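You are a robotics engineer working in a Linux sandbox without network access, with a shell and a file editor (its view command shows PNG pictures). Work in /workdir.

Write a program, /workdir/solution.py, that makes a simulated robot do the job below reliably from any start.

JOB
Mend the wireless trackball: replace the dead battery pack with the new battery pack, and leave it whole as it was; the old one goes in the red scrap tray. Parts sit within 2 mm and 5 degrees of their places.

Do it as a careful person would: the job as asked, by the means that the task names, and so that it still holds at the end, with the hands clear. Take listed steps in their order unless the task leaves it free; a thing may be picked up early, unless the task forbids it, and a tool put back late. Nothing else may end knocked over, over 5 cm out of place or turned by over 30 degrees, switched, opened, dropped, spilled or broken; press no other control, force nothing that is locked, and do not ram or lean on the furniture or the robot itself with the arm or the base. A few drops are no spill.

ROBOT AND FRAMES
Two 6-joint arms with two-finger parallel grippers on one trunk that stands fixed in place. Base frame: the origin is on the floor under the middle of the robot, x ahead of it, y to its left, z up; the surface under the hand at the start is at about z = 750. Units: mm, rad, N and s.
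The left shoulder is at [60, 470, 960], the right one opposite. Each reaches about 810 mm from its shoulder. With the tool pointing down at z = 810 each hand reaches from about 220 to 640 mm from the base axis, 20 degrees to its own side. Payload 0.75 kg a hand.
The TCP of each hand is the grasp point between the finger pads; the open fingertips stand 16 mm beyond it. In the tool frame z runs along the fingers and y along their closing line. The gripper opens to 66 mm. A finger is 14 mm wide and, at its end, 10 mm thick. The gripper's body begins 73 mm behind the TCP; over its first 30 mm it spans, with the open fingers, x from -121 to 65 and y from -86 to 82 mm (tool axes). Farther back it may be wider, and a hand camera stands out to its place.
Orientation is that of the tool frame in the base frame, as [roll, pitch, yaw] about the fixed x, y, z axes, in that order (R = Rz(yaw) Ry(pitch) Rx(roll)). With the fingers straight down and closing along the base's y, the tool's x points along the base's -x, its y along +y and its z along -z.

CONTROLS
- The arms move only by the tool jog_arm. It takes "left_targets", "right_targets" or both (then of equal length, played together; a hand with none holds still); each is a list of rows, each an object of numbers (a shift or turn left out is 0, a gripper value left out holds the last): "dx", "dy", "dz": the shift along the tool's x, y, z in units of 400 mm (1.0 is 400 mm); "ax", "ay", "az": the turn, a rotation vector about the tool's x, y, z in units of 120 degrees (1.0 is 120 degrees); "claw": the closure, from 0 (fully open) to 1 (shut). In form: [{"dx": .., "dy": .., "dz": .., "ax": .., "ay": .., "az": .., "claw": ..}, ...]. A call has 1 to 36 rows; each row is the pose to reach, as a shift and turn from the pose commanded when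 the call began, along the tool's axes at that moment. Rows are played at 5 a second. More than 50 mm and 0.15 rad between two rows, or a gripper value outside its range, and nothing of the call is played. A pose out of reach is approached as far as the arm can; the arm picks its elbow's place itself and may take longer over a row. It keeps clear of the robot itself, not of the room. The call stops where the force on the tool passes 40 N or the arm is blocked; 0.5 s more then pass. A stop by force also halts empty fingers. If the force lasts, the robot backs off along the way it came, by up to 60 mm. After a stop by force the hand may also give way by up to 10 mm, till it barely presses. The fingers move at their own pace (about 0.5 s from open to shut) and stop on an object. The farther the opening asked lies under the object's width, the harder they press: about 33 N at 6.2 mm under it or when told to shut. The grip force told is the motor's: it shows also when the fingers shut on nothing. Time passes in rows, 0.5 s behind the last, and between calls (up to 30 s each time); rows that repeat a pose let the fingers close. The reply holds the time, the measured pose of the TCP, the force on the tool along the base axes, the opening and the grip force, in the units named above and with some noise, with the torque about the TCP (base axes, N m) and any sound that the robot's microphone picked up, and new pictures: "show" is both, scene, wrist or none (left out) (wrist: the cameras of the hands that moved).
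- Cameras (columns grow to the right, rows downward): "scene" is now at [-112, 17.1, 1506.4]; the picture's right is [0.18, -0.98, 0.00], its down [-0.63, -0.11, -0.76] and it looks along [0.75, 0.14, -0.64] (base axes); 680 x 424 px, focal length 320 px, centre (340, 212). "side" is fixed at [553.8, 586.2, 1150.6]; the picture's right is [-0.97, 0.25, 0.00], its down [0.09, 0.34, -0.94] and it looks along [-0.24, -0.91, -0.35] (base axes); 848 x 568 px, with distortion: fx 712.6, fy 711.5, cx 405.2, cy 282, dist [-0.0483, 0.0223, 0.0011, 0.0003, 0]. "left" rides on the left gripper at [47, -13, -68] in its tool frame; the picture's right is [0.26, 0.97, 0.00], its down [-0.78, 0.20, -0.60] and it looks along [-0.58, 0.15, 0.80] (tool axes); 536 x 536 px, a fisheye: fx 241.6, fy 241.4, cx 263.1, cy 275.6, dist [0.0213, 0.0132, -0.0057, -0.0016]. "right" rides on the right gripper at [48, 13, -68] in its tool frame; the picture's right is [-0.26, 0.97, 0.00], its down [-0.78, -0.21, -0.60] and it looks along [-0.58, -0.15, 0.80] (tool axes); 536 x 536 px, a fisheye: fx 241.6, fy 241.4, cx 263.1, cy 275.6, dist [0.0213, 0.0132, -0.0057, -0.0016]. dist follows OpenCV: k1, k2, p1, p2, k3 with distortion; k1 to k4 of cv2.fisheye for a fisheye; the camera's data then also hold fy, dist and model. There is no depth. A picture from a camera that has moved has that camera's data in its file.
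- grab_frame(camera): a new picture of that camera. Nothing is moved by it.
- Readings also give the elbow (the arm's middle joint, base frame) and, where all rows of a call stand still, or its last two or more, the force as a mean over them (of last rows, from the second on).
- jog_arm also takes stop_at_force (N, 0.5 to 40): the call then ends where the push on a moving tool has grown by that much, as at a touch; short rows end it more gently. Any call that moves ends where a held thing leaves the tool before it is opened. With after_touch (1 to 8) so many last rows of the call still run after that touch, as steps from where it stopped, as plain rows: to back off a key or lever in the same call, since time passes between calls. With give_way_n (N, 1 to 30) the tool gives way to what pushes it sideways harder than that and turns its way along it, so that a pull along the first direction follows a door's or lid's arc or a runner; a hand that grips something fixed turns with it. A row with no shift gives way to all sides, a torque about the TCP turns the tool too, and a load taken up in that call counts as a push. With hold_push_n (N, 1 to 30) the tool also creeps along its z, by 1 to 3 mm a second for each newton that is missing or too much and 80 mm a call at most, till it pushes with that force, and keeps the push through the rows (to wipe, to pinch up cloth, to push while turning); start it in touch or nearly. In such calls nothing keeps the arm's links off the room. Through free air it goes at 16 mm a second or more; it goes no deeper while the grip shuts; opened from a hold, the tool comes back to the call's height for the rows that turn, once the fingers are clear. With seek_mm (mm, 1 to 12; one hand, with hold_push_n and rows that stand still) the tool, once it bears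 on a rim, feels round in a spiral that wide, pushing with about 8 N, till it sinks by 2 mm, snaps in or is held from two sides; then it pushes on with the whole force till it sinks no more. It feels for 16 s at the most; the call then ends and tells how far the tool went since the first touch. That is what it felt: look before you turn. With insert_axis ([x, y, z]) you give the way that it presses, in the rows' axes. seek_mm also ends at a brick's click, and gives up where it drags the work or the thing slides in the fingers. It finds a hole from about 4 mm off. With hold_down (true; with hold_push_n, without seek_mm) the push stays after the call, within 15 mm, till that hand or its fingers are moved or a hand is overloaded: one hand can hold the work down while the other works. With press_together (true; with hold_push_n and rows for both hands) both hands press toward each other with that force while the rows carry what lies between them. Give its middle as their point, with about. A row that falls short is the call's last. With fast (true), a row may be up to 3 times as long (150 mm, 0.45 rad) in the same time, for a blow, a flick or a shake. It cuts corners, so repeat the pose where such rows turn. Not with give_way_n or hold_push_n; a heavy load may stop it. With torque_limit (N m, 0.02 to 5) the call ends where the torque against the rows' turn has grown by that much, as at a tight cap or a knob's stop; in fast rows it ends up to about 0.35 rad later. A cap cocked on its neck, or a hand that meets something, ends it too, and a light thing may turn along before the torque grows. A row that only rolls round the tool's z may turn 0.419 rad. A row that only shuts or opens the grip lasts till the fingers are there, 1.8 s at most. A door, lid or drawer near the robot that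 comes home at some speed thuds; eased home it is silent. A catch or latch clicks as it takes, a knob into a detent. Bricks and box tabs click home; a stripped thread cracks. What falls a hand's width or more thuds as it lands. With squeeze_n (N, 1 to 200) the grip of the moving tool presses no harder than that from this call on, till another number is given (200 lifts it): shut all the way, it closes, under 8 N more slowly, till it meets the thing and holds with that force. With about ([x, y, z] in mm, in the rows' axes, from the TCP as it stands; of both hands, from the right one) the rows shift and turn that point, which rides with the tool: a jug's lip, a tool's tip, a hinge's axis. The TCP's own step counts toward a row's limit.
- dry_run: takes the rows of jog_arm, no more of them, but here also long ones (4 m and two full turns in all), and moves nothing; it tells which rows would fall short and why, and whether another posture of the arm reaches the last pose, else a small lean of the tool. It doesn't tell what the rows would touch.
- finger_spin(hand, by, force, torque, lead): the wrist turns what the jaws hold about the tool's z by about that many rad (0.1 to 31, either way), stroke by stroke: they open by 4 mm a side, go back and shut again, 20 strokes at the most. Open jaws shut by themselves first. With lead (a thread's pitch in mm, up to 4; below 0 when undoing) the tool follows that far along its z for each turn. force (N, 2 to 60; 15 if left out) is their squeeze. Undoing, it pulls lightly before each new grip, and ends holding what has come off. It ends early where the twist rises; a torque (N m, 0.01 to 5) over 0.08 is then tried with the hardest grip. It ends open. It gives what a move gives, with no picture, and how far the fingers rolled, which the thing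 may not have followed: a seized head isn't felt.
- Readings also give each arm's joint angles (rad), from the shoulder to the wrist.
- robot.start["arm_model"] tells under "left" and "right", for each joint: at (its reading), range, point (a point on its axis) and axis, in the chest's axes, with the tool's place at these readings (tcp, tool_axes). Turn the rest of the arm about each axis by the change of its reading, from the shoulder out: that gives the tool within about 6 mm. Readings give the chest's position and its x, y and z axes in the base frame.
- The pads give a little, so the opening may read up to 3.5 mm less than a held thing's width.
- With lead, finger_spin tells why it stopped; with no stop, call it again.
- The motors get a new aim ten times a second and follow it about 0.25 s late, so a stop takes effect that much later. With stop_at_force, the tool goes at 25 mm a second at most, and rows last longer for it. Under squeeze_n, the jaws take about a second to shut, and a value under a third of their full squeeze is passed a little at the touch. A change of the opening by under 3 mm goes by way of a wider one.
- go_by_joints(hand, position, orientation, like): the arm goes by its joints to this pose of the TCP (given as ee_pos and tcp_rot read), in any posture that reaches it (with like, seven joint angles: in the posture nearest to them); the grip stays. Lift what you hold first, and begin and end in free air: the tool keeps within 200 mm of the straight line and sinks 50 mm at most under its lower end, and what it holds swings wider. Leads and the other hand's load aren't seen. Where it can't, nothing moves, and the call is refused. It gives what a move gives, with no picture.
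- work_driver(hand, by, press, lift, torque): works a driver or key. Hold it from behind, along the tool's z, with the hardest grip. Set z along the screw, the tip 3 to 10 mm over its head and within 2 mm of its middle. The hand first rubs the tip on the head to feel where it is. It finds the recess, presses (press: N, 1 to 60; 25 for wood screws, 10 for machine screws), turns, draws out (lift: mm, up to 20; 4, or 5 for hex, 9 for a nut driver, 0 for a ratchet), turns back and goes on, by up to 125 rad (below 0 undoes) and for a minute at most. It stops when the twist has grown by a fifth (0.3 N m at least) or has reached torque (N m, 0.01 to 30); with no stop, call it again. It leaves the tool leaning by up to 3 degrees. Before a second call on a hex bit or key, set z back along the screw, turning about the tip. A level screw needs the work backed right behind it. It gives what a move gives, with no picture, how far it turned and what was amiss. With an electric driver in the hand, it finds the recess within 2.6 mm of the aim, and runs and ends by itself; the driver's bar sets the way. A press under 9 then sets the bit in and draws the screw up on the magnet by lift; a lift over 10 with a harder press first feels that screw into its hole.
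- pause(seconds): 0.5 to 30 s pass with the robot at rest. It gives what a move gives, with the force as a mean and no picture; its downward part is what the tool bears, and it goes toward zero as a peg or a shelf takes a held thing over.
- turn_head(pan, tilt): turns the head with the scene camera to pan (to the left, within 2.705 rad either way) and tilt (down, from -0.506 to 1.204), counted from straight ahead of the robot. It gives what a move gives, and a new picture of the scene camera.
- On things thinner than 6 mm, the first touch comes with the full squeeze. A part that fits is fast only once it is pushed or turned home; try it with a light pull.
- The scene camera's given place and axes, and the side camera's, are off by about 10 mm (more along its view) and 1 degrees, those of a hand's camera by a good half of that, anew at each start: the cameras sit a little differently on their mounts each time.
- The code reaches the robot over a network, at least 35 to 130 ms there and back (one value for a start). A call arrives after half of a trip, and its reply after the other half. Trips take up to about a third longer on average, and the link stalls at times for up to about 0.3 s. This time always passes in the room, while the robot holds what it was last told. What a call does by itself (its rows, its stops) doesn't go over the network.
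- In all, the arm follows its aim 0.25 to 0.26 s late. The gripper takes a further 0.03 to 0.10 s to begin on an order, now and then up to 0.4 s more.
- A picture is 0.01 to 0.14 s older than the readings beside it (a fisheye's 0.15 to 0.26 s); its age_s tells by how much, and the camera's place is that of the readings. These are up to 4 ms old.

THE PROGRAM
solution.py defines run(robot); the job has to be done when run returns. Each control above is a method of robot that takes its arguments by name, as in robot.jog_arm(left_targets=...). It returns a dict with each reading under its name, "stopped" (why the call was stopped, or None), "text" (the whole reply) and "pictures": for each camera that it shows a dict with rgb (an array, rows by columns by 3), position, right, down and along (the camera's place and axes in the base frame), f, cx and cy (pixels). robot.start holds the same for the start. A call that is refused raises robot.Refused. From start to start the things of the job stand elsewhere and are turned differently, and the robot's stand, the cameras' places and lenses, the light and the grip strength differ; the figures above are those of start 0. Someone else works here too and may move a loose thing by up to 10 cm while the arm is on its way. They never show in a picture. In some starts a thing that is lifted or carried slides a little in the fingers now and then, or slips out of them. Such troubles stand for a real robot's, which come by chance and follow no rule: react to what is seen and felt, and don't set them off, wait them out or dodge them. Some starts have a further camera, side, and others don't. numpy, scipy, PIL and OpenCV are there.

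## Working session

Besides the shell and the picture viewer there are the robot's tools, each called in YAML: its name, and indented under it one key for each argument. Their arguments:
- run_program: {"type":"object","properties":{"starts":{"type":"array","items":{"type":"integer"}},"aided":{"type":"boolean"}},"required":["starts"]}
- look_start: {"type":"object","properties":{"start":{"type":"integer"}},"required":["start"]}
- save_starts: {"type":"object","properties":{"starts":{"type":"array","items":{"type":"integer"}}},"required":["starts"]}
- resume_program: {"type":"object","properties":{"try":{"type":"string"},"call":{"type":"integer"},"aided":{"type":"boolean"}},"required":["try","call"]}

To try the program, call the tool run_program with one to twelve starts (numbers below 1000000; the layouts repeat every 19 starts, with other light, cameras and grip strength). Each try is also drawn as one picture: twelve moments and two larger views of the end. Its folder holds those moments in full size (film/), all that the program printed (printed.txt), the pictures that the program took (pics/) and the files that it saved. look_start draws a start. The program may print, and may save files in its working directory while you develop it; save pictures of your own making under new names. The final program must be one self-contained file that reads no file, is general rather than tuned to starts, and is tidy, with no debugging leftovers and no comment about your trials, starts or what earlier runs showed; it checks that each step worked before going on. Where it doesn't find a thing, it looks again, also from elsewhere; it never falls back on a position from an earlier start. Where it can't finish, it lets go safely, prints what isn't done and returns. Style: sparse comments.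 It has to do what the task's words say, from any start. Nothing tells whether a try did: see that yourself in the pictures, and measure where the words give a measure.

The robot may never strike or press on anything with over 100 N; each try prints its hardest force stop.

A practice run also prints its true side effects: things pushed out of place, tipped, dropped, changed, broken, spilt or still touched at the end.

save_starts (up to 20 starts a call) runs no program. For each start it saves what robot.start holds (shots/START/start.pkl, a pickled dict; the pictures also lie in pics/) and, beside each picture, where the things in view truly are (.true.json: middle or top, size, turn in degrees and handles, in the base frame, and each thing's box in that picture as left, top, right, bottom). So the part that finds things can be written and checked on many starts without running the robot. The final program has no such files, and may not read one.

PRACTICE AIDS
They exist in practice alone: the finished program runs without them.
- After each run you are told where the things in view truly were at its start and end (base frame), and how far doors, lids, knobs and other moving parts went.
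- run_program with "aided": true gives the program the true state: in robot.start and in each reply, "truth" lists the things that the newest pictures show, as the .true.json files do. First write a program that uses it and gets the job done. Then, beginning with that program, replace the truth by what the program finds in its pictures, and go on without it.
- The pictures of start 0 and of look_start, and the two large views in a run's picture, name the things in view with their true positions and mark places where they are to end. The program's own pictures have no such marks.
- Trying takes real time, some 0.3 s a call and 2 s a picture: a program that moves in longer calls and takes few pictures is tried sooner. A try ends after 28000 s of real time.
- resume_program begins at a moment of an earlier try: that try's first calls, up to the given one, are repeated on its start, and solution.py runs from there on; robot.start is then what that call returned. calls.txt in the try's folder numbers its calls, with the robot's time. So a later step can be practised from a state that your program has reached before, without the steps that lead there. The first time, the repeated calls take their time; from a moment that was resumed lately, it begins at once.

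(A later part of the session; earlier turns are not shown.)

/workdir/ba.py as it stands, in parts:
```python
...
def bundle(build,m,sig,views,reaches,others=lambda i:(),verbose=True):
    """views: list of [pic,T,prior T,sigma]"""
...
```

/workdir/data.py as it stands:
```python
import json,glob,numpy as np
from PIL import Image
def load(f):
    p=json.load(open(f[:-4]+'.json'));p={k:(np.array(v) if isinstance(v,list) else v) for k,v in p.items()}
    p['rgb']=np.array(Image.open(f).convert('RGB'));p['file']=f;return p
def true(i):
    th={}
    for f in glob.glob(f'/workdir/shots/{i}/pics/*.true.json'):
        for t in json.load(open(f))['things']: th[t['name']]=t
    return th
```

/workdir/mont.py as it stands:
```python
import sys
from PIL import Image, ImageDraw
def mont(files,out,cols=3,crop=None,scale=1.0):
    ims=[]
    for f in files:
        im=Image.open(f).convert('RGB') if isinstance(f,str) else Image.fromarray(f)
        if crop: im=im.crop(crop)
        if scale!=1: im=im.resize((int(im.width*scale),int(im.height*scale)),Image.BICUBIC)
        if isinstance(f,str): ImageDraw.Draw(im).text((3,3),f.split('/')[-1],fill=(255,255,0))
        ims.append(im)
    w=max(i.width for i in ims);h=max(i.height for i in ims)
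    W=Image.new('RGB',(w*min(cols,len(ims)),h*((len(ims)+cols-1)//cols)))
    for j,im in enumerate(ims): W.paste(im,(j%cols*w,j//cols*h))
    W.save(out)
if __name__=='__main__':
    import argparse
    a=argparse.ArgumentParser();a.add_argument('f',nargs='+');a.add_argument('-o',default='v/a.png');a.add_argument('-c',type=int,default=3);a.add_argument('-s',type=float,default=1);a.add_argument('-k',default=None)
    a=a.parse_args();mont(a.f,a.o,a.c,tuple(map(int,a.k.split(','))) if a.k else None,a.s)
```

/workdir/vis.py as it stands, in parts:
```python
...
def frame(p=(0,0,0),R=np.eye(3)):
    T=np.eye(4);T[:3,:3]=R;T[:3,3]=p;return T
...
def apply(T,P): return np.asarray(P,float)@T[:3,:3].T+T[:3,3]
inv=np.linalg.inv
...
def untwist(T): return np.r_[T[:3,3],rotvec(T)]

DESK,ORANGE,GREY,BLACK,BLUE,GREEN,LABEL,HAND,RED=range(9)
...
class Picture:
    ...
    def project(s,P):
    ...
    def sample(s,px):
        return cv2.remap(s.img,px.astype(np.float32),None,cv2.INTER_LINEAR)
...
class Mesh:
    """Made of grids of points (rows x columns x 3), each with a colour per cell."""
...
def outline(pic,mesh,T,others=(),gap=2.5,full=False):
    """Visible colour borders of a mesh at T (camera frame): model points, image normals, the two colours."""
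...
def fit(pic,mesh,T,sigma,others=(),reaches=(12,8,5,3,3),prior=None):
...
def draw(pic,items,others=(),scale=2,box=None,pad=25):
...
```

View /workdir/v/a.png

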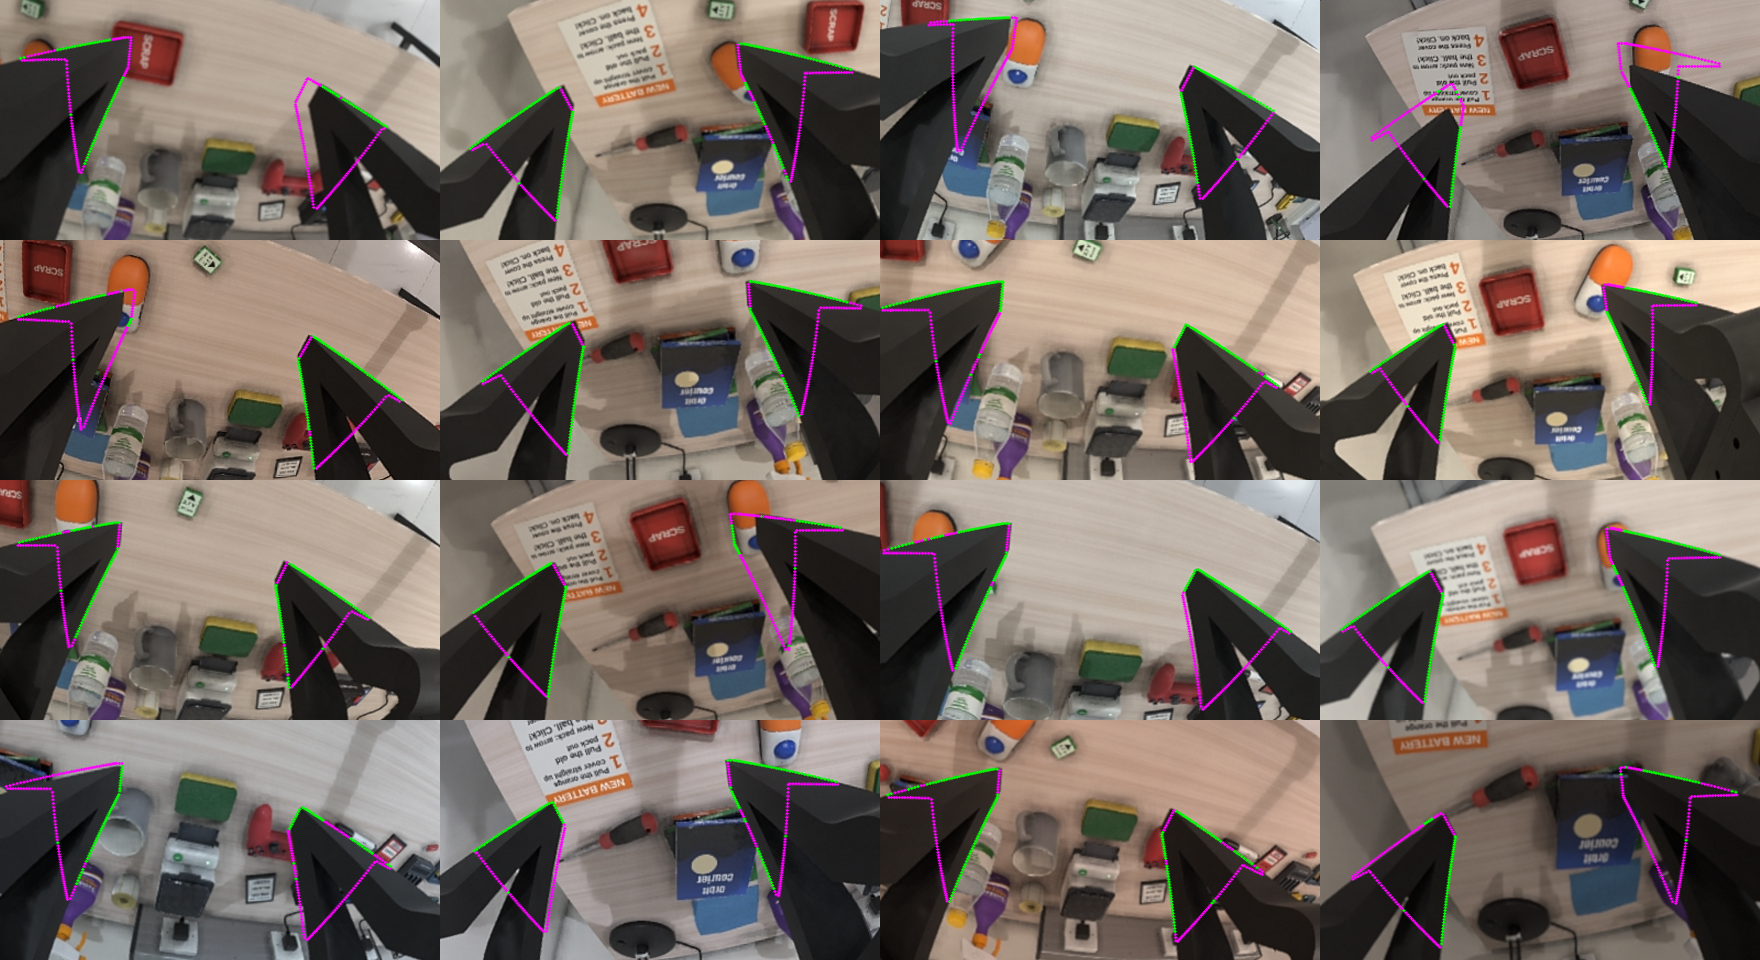

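```bash
cd /workdir; python3 - <<'E'
from data import *
from mont import mont
ims=[]
for h in ('left','right'):
    a=np.array([load(f)['rgb'] for f in sorted(glob.glob(f'runs/007_start2/pics/0*_{h}.png'))]).astype(float)
    m=np.sort(a,0)[-2];ims.append((255*(m/255)**.6).astype(np.uint8)[170:400,100:450])
ims.append((255*(load('runs/002_start2/pics/025_right.png')['rgb']/255)**.6).astype(np.uint8)[170:400,100:450])
ims.append((255*(load('runs/002_start2/pics/026_right.png')['rgb']/255)**.6).astype(np.uint8)[170:400,100:450])
mont(ims,'v/a.png',2,scale=2.4)
E
```

```text
(no output)
```

View /workdir/v/a.png

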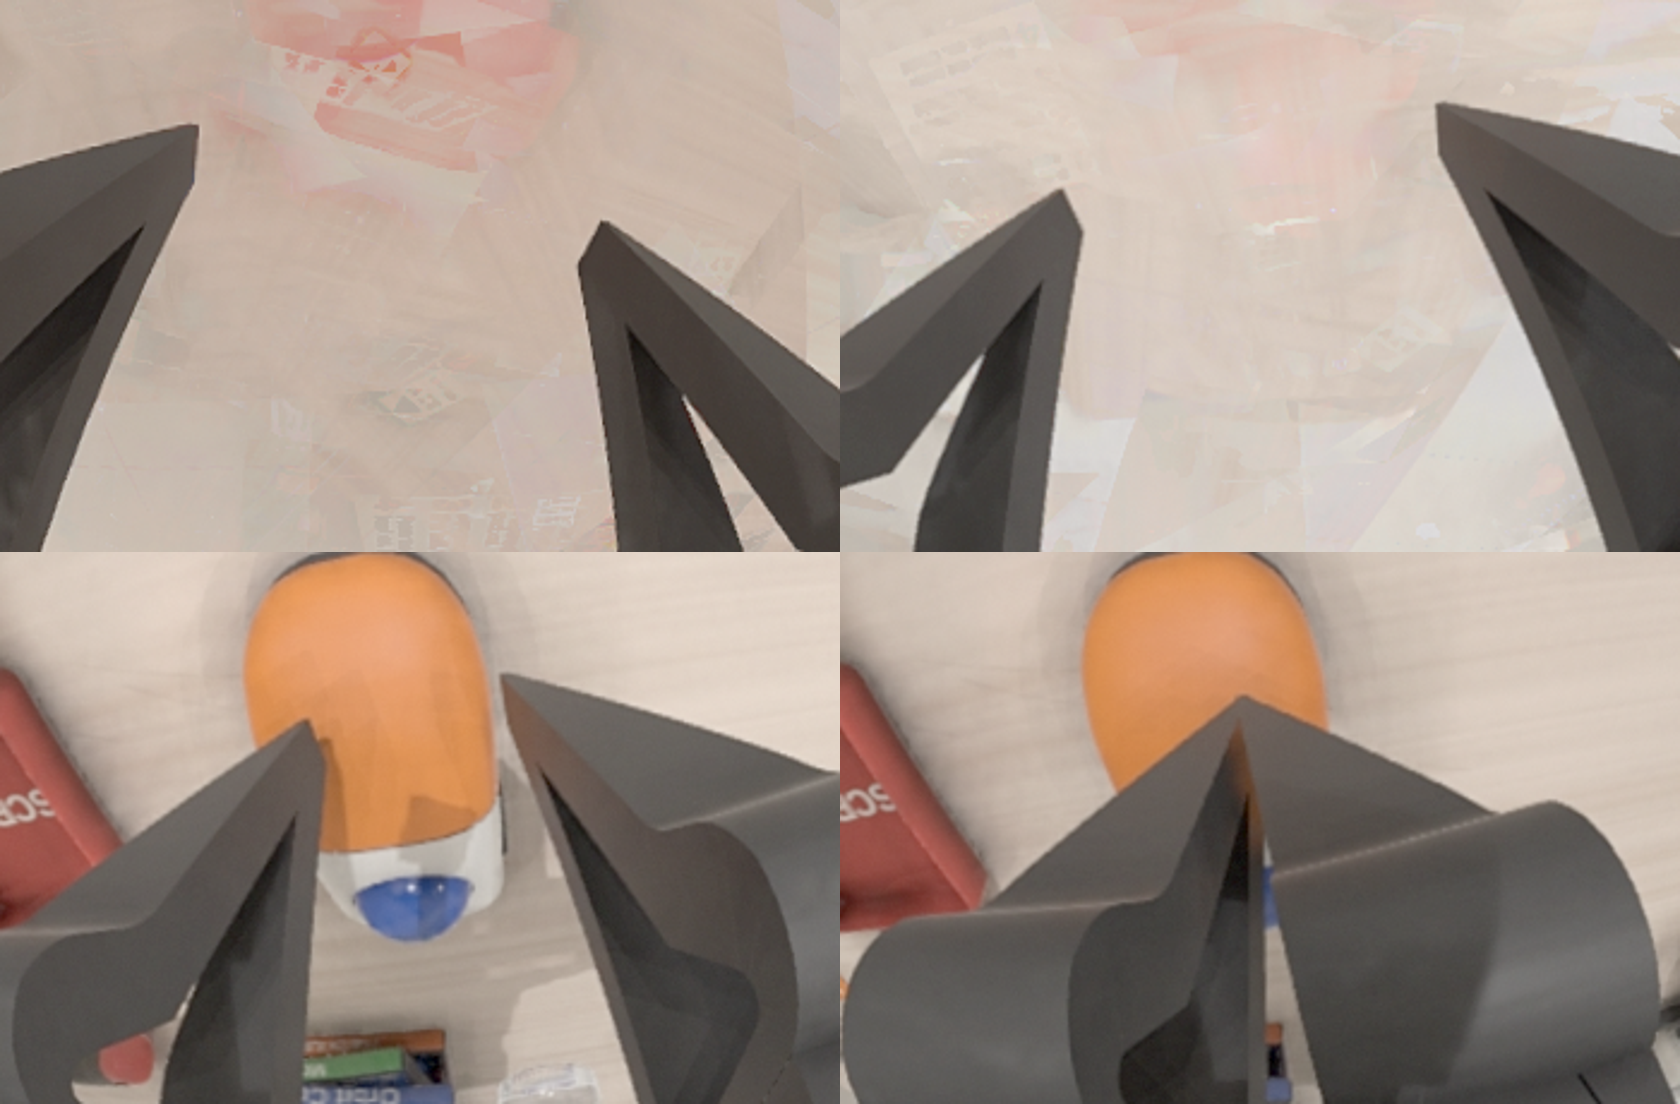

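```bash
cd /workdir; cat > fing.py <<'E'
from vis import *
F0=dict(x0=-5.5,x1=5.5,t0=1.,zt=16,x2=-18,x3=19,d=3.3,t1=17,d0=0,xa=0,xb=0)
def loop(*pts): return np.array([*pts,pts[0]],float)
def fingers(m,opening,colour=BLACK,zb=-25):
    gs=[]
    for s in (1,-1):
        w=opening/2
        a=loop((m['x1'],w+m['d0'],m['zt']),(m['x1']+m['xa'],w+m['d0']+m['t0'],m['zt']),(m['x0'],w+m['d0']+m['t0'],m['zt']),(m['x0'],w+m['d0'],m['zt']))
        b=loop((m['x3'],w+m['d'],zb),(m['x3']+m['xb'],w+m['t1'],zb),(m['x2'],w+m['t1'],zb),(m['x2'],w+m['d'],zb))
        c=b+(b-a)*.6
        G=np.array([c,b,a,a*0+a[:4].mean(0)])*[1,s,1]
        gs.append((G[:,::s],np.array([[HAND],[colour],[colour]])))
    return Mesh(*gs)
def coarse(pic,mesh,T,span=14,step=2):
    P,n,c0,c1=outline(pic,mesh,T,gap=5);n=n*np.where(c0==BLACK,1,-1)[:,None]
    g=np.arange(-span,span+.1,step);D=np.stack(np.meshgrid(g,g,g),-1).reshape(-1,3)
    u=pic.project(apply(T,P[None]+D[:,None]))
    lg=lambda u:np.log(pic.sample(u).max(-1)+10)
    sc=np.clip(lg(u+4*n)-lg(u-4*n),-.7,.7).mean(1)-.0002*(D**2).sum(1)
    return T@frame(D[sc.argmax()])
E
cat > fit3.py <<'E'
from fing import *
from ba import *
from data import *
from mont import mont
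views=[];names=[]
for i in range(19):
    s=pickle.load(open(f'shots/{i}/start.pkl','rb'))
    for h in ('left','right'):
        pic=Picture(s['pictures'][h]);tool=frame(s[h+'_ee_pos'],Rotation.from_euler('xyz',s[h+'_tcp_rot']).as_matrix())
        T=inv(pic.T)@tool
        T1,q,H,rms=fit(pic,fingers(F0,66),coarse(pic,fingers(F0,66),T),[5,5,5,.01,.01,.01],reaches=(8,5,5),prior=T)
        views.append([pic,T1,T,[4,4,4,.006,.006,.006]])
m=bundle(lambda m:fingers(m,66),F0,dict(x0=2,x1=2,t0=1,zt=.01,x2=5,x3=5,d=2,t1=5,d0=.01,xa=.3,xb=3),views,[5,4,3,3,2,2,2,2])
mesh=fingers(m,66)
D=np.array([np.r_[inv(v[1])[:3,3]-inv(v[2])[:3,3],np.degrees(untwist(inv(v[2])@v[1])[3:])] for v in views]);print(D.mean(0),D.std(0),abs(D).max(0));print(D[4:6])
print([round(fit(v[0],mesh,v[1],v[3],reaches=(2,),prior=v[2])[1],2) for v in views])
for k in (0,1): print(np.mean([inv(v[2]) for v in views[k::2]],0)[:3].round(4).tolist())
mont([draw(v[0],[(mesh,v[1])],scale=2.2,box=(70,130,400))[50:290] for v in views[:16]],'v/a.png',4)
E
time python3 fit3.py
```

```text
[0.85 0.2 ]
{'x0': (-2.375, 0.585), 'x1': (7.561, 0.59), 't0': (2.066, 0.263), 'zt': (16.0, 0.01), 'x2': (-16.876, 0.639), 'x3': (16.702, 2.611), 'd': (3.887, 0.141), 't1': (19.228, 0.51), 'd0': (-0.0, 0.01), 'xa': (-0.159, 0.143), 'xb': (-0.827, 2.577)}
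[-0.55  0.69 -0.02  0.02  0.   -0.03] [5.2  3.54 6.05 0.17 0.22 0.22] [11.1   7.46 14.22  0.43  0.49  0.59]
[[ 0.55 -0.62  6.75 -0.01  0.15 -0.09]
 [ 1.38 -1.91 -3.5  -0.33  0.1   0.23]]
[np.float64(0.76), np.float64(0.85), np.float64(0.79), np.float64(0.93), np.float64(0.8), np.float64(0.98), np.float64(0.83), np.float64(0.9), np.float64(0.96), np.float64(0.96), np.float64(0.91), np.float64(0.85), np.float64(0.66), np.float64(0.92), np.float64(0.92), np.float64(0.76), np.float64(0.7), np.float64(0.88), np.float64(0.83), np.float64(0.77), np.float64(0.73), np.float64(0.84), np.float64(0.49), np.float64(0.82), np.float64(0.8), np.float64(0.8), np.float64(0.78), np.float64(0.87), np.float64(0.9), np.float64(0.94), np.float64(0.83), np.float64(0.94), np.float64(0.92), np.float64(0.99), np.float64(0.88), np.float64(0.98), np.float64(0.89), np.float64(0.96)]
[[0.2558, -0.7755, -0.5772, 47.7233], [0.9667, 0.2054, 0.1525, -12.6144], [0.0003, -0.597, 0.8023, -68.328]]
[[-0.2561, -0.7754, -0.5772, 47.6724], [0.9666, -0.2053, -0.1532, 12.5956], [0.0002, -0.5972, 0.8021, -67.5155]]
real	0m14.415s
user	0m13.431s
sys	0m1.761s
```

View /workdir/v/a.png

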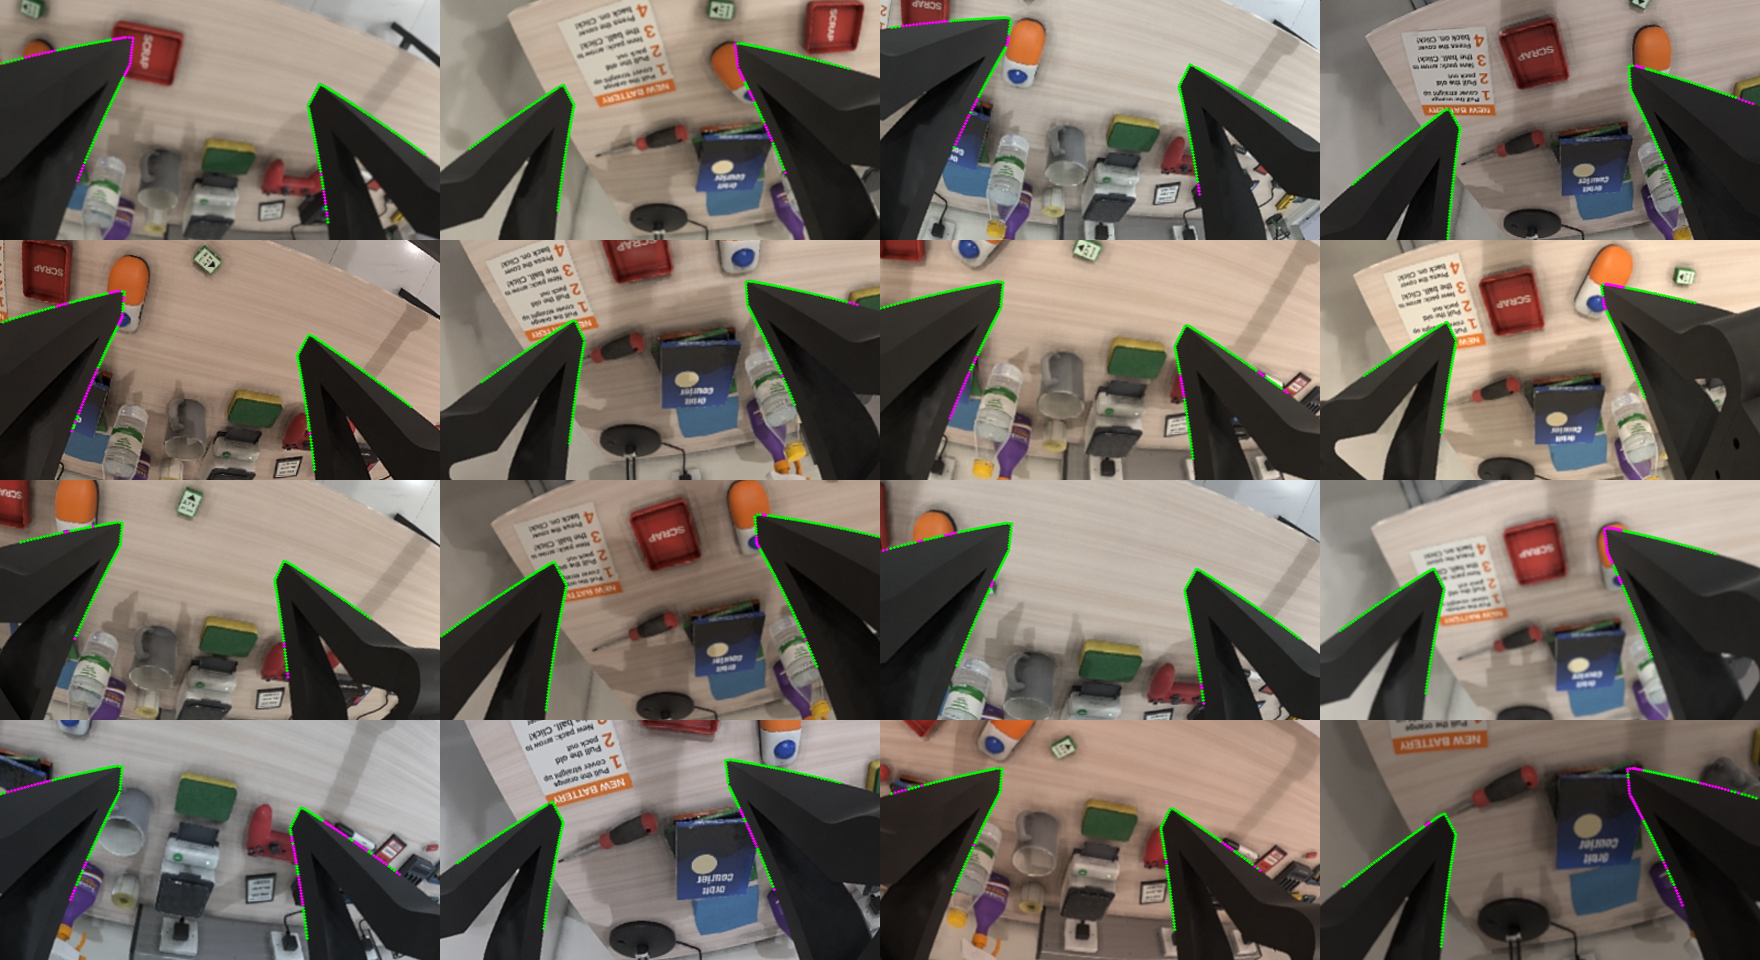

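```bash
cd /workdir; ls; cat dev.py
```

```text
__pycache__
ba.py
data.py
dev.py
fing.py
fit1.py
fit2.py
fit3.py
m1.pkl
mont.py
pics
rl.sh
runs
shots
solution.py
start0
summ.py
tbmodel.py
v
views.pkl
vis.py
import numpy as np, pickle
from scipy.spatial.transform import Rotation as Rot
np.set_printoptions(precision=2,suppress=True,linewidth=200)
def rv(w): return Rot.from_rotvec(w).as_matrix()
def vr(R): return Rot.from_matrix(R).as_rotvec()
def down(yaw): return rv([0,0,yaw])@np.diag([-1.,1,-1])
J6=[0,1,3,4,5,6]
class Kin:
    def __init__(s,start,h):
        m=start['arm_model'][h]
        C=np.array(start['chest axes']).T;c=np.array(start['chest position'])
        s.q0=np.array(m['at'])[J6];s.pt=np.array(m['point'])[J6]@C.T+c
        s.ax=np.array(m['axis'])[J6]@C.T;s.ax/=np.linalg.norm(s.ax,axis=1)[:,None]
        s.p0=C@m['tcp']+c;s.R0=Rot.from_matrix(C@np.array(m['tool_axes']).T).as_matrix()
        s.range=np.array(m['range'])[J6]
    def fk(s,q,jac=False):
        R=np.eye(3);t=np.zeros(3);A=[];P=[]
        for a,p,d in zip(s.ax,s.pt,q-s.q0):
            A.append(R@a);P.append(R@p+t)
            Q=rv(a*d);t=R@(p-Q@p)+t;R=R@Q
        p=R@s.p0+t;R=R@s.R0
        if not jac: return p,R
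        A=np.array(A);P=np.array(P)
        return p,R,np.vstack([np.cross(A,p-P).T,A.T])
    def ik(s,p,R,q):
        q=np.array(q,float)
        for _ in range(30):
            a,B,J=s.fk(q,True);e=np.r_[p-a,vr(R@B.T)]
            d=np.linalg.solve(J,e);q+=d*min(1,0.3/max(abs(d).max(),1e-9))
            if abs(d).max()<1e-7:break
        return q
class Arm:
    def __init__(s,robot,h):
        s.r=robot;s.h=h;s.k=Kin(robot.start,h);s.read(robot.start);s.cp=s.p.copy();s.cR=s.R.copy();s.log=[]
    def read(s,r):
        s.p=np.array(r[s.h+'_ee_pos']);s.R=Rot.from_euler('xyz',r[s.h+'_tcp_rot']).as_matrix();s.last=r
        s.qr=np.array(r[s.h+'_joint angles'])[J6];s.q=s.k.ik(s.p,s.R,s.qr)
    def move(s,p,R=None,claw=None,step=30,hold=1,**kw):
        R=s.cR if R is None else R
        d=s.cR.T@(np.array(p)-s.cp);w=vr(s.cR.T@R)
        n=max(1,int(np.ceil(max(np.linalg.norm(d)/step,np.linalg.norm(w)/0.12))))
        rows=[]
        for i in list(range(1,n+1))+[n]*hold:
            a=d*i/n/400;b=w*i/n/np.radians(120)
            row=dict(dx=a[0],dy=a[1],dz=a[2],ax=b[0],ay=b[1],az=b[2])
            if claw is not None: row['claw']=claw
            rows.append({k:float(v) for k,v in row.items()})
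        r=s.r.jog_arm(**{s.h+'_targets':rows},**kw)
        s.cp=np.array(p,float);s.cR=R;s.read(r)
        s.qc=s.k.ik(s.cp,s.cR,s.q)
        return r

class Arm2(Arm):
    UP=np.array([2,8,7,4,3,4])*1e-3
    DN=np.array([-2,-36,-12,-4,-3,-4])*1e-3
    def __init__(s,robot,h):
        Arm.__init__(s,robot,h);s.qc=s.q.copy();s.lag=np.array([s.DN,s.UP]);s.f=open('log_%s.txt'%h,'a')
    def read(s,r):
        s.p=np.array(r[s.h+'_ee_pos']);R=Rot.from_euler('xyz',r[s.h+'_tcp_rot']).as_matrix();s.last=r
        s.qr=np.array(r[s.h+'_joint angles'])[J6]
        a,B,J=s.k.fk(s.qr,True);W=np.array([1/.15]*3+[1/1.2e-3]*3)
        A=np.vstack([J*W[:,None],np.eye(6)/1.2e-3]);b=np.r_[W*np.r_[s.p-a,vr(R@B.T)],np.zeros(6)]
        s.q=s.qr+np.linalg.lstsq(A,b,rcond=None)[0];s.R=s.k.fk(s.q)[1];s.F=np.array(r[s.h+'_ft_force'])
    def play(s,qs,claw=None,**kw):
        rows=[]
        for q in qs:
            p,R=s.k.fk(q);a=s.cR.T@(p-s.cp)/400;b=vr(s.cR.T@R)/np.radians(120)
            row=dict(dx=a[0],dy=a[1],dz=a[2],ax=b[0],ay=b[1],az=b[2])
            if claw is not None: row['claw']=claw
            rows.append({k:float(v) for k,v in row.items()})
        qa=s.q.copy();qca=s.qc.copy()
        r=s.r.jog_arm(**{s.h+'_targets':rows},**kw)
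        s.cp,s.cR,s.qc=p,R,q;s.read(r)
        s.log.append(dict(q0=qa,qc0=qca,qs=np.array(qs),q=s.q.copy(),t=r['clock'],F=s.F,stopped=r['stopped']))
        return r
    def go(s,p,R=None,step=20,hold=2,**kw):
        R=s.R if R is None else R;p=np.array(p,float)
        w=vr(R@s.R.T);n=max(1,int(np.ceil(max(np.linalg.norm(p-s.p)/step,np.linalg.norm(w)/0.1))))
        q=s.q.copy();lag=s.qc-s.q;qs=[]
        for i in range(1,n+1):
            q2=s.k.ik(s.p+(p-s.p)*i/n,rv(w*i/n)@s.R,q);d=q2-q;q=q2
            lag=np.where(d>1.5e-3/n,s.lag[1],np.where(d<-1.5e-3/n,s.lag[0],lag));qs.append(q+lag)
        r=s.play(qs+[qs[-1]]*hold,**kw)
        s.say('go',p,R);return r
    def say(s,tag,p,R):
        r=s.last
        print('%5.1f'%r['clock'],tag,s.h[0],'p',np.round(s.p,1),'err',np.round(s.p-p,1),np.round(np.degrees(vr(s.R@R.T)),1),'F',s.F,'open',r[s.h+'_opening'],r[s.h+'_gripper_force'],r['stopped'] or '',[ (k,r[k]) for k in r if 'sound' in k or 'heard' in k] or '',file=s.f,flush=True)
    def settle(s,p,R,tol=1.0,n=4,**kw):
        for i in range(n):
            s.go(p,R,**kw)
            if np.linalg.norm(s.p-p)<tol:break
    def grip(s,claw,n=5,**kw):
        r=s.play([s.qc]*n,claw=claw,**kw);s.say('grip',s.p,s.R);return r
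    def shot(s,cam=None):
        return s.r.grab_frame(camera=cam or s.h)
def truth(r): return {t['name']:t for t in r['truth']}
def pose(az,tilt=0,flip=False):
    """tool x toward azimuth az (deg) when upright; tilt>0 leans the wrist toward the camera side"""
    R=down(np.radians(az-180))
    return R@rv([0,-np.radians(tilt),0])
def joint_go(s,p,R,q7=None,step=0.1,**kw):
    q=s.q.copy()
    az=np.arctan2(p[1]-s.k.pt[1][1],p[0]-s.k.pt[1][0])
    best=None
    for a4 in (0,-1,1):
      for a7 in (-2,0,2):
        g=np.array([az*s.k.ax[0][2],.5,1.2,a4,1.2,a7]);c=s.k.ik(p,R,g);c=(c+np.pi)%(2*np.pi)-np.pi
        a,B=s.k.fk(c)
        if np.linalg.norm(a-p)<.1 and np.linalg.norm(vr(B@R.T))<1e-3 and (c>s.k.range[:,0]+.05).all() and (c<s.k.range[:,1]-.05).all() and c[2]>.35:
            cost=abs(c[3])*2+abs(c-q).sum()*.1
            if best is None or cost<best[0]: best=(cost,c)
    if best is None: print('unreachable',p,file=s.f);return None
    c=best[1];n=int(max(1,np.ceil(abs(c-q).max()/.07),np.ceil(np.linalg.norm(p-s.p)/25),np.ceil(np.linalg.norm(vr(R@s.R.T))/.08)))
    lag=np.where(c>q,s.lag[1],s.lag[0])
    qs=[q+(c-q)*i/n+lag for i in range(1,n+1)]
    for i in range(0,n,34): s.play(qs[i:i+34]+[qs[min(i+33,n-1)]])
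    return s.go(p,R,**kw)
Arm2.jgo=joint_go
```

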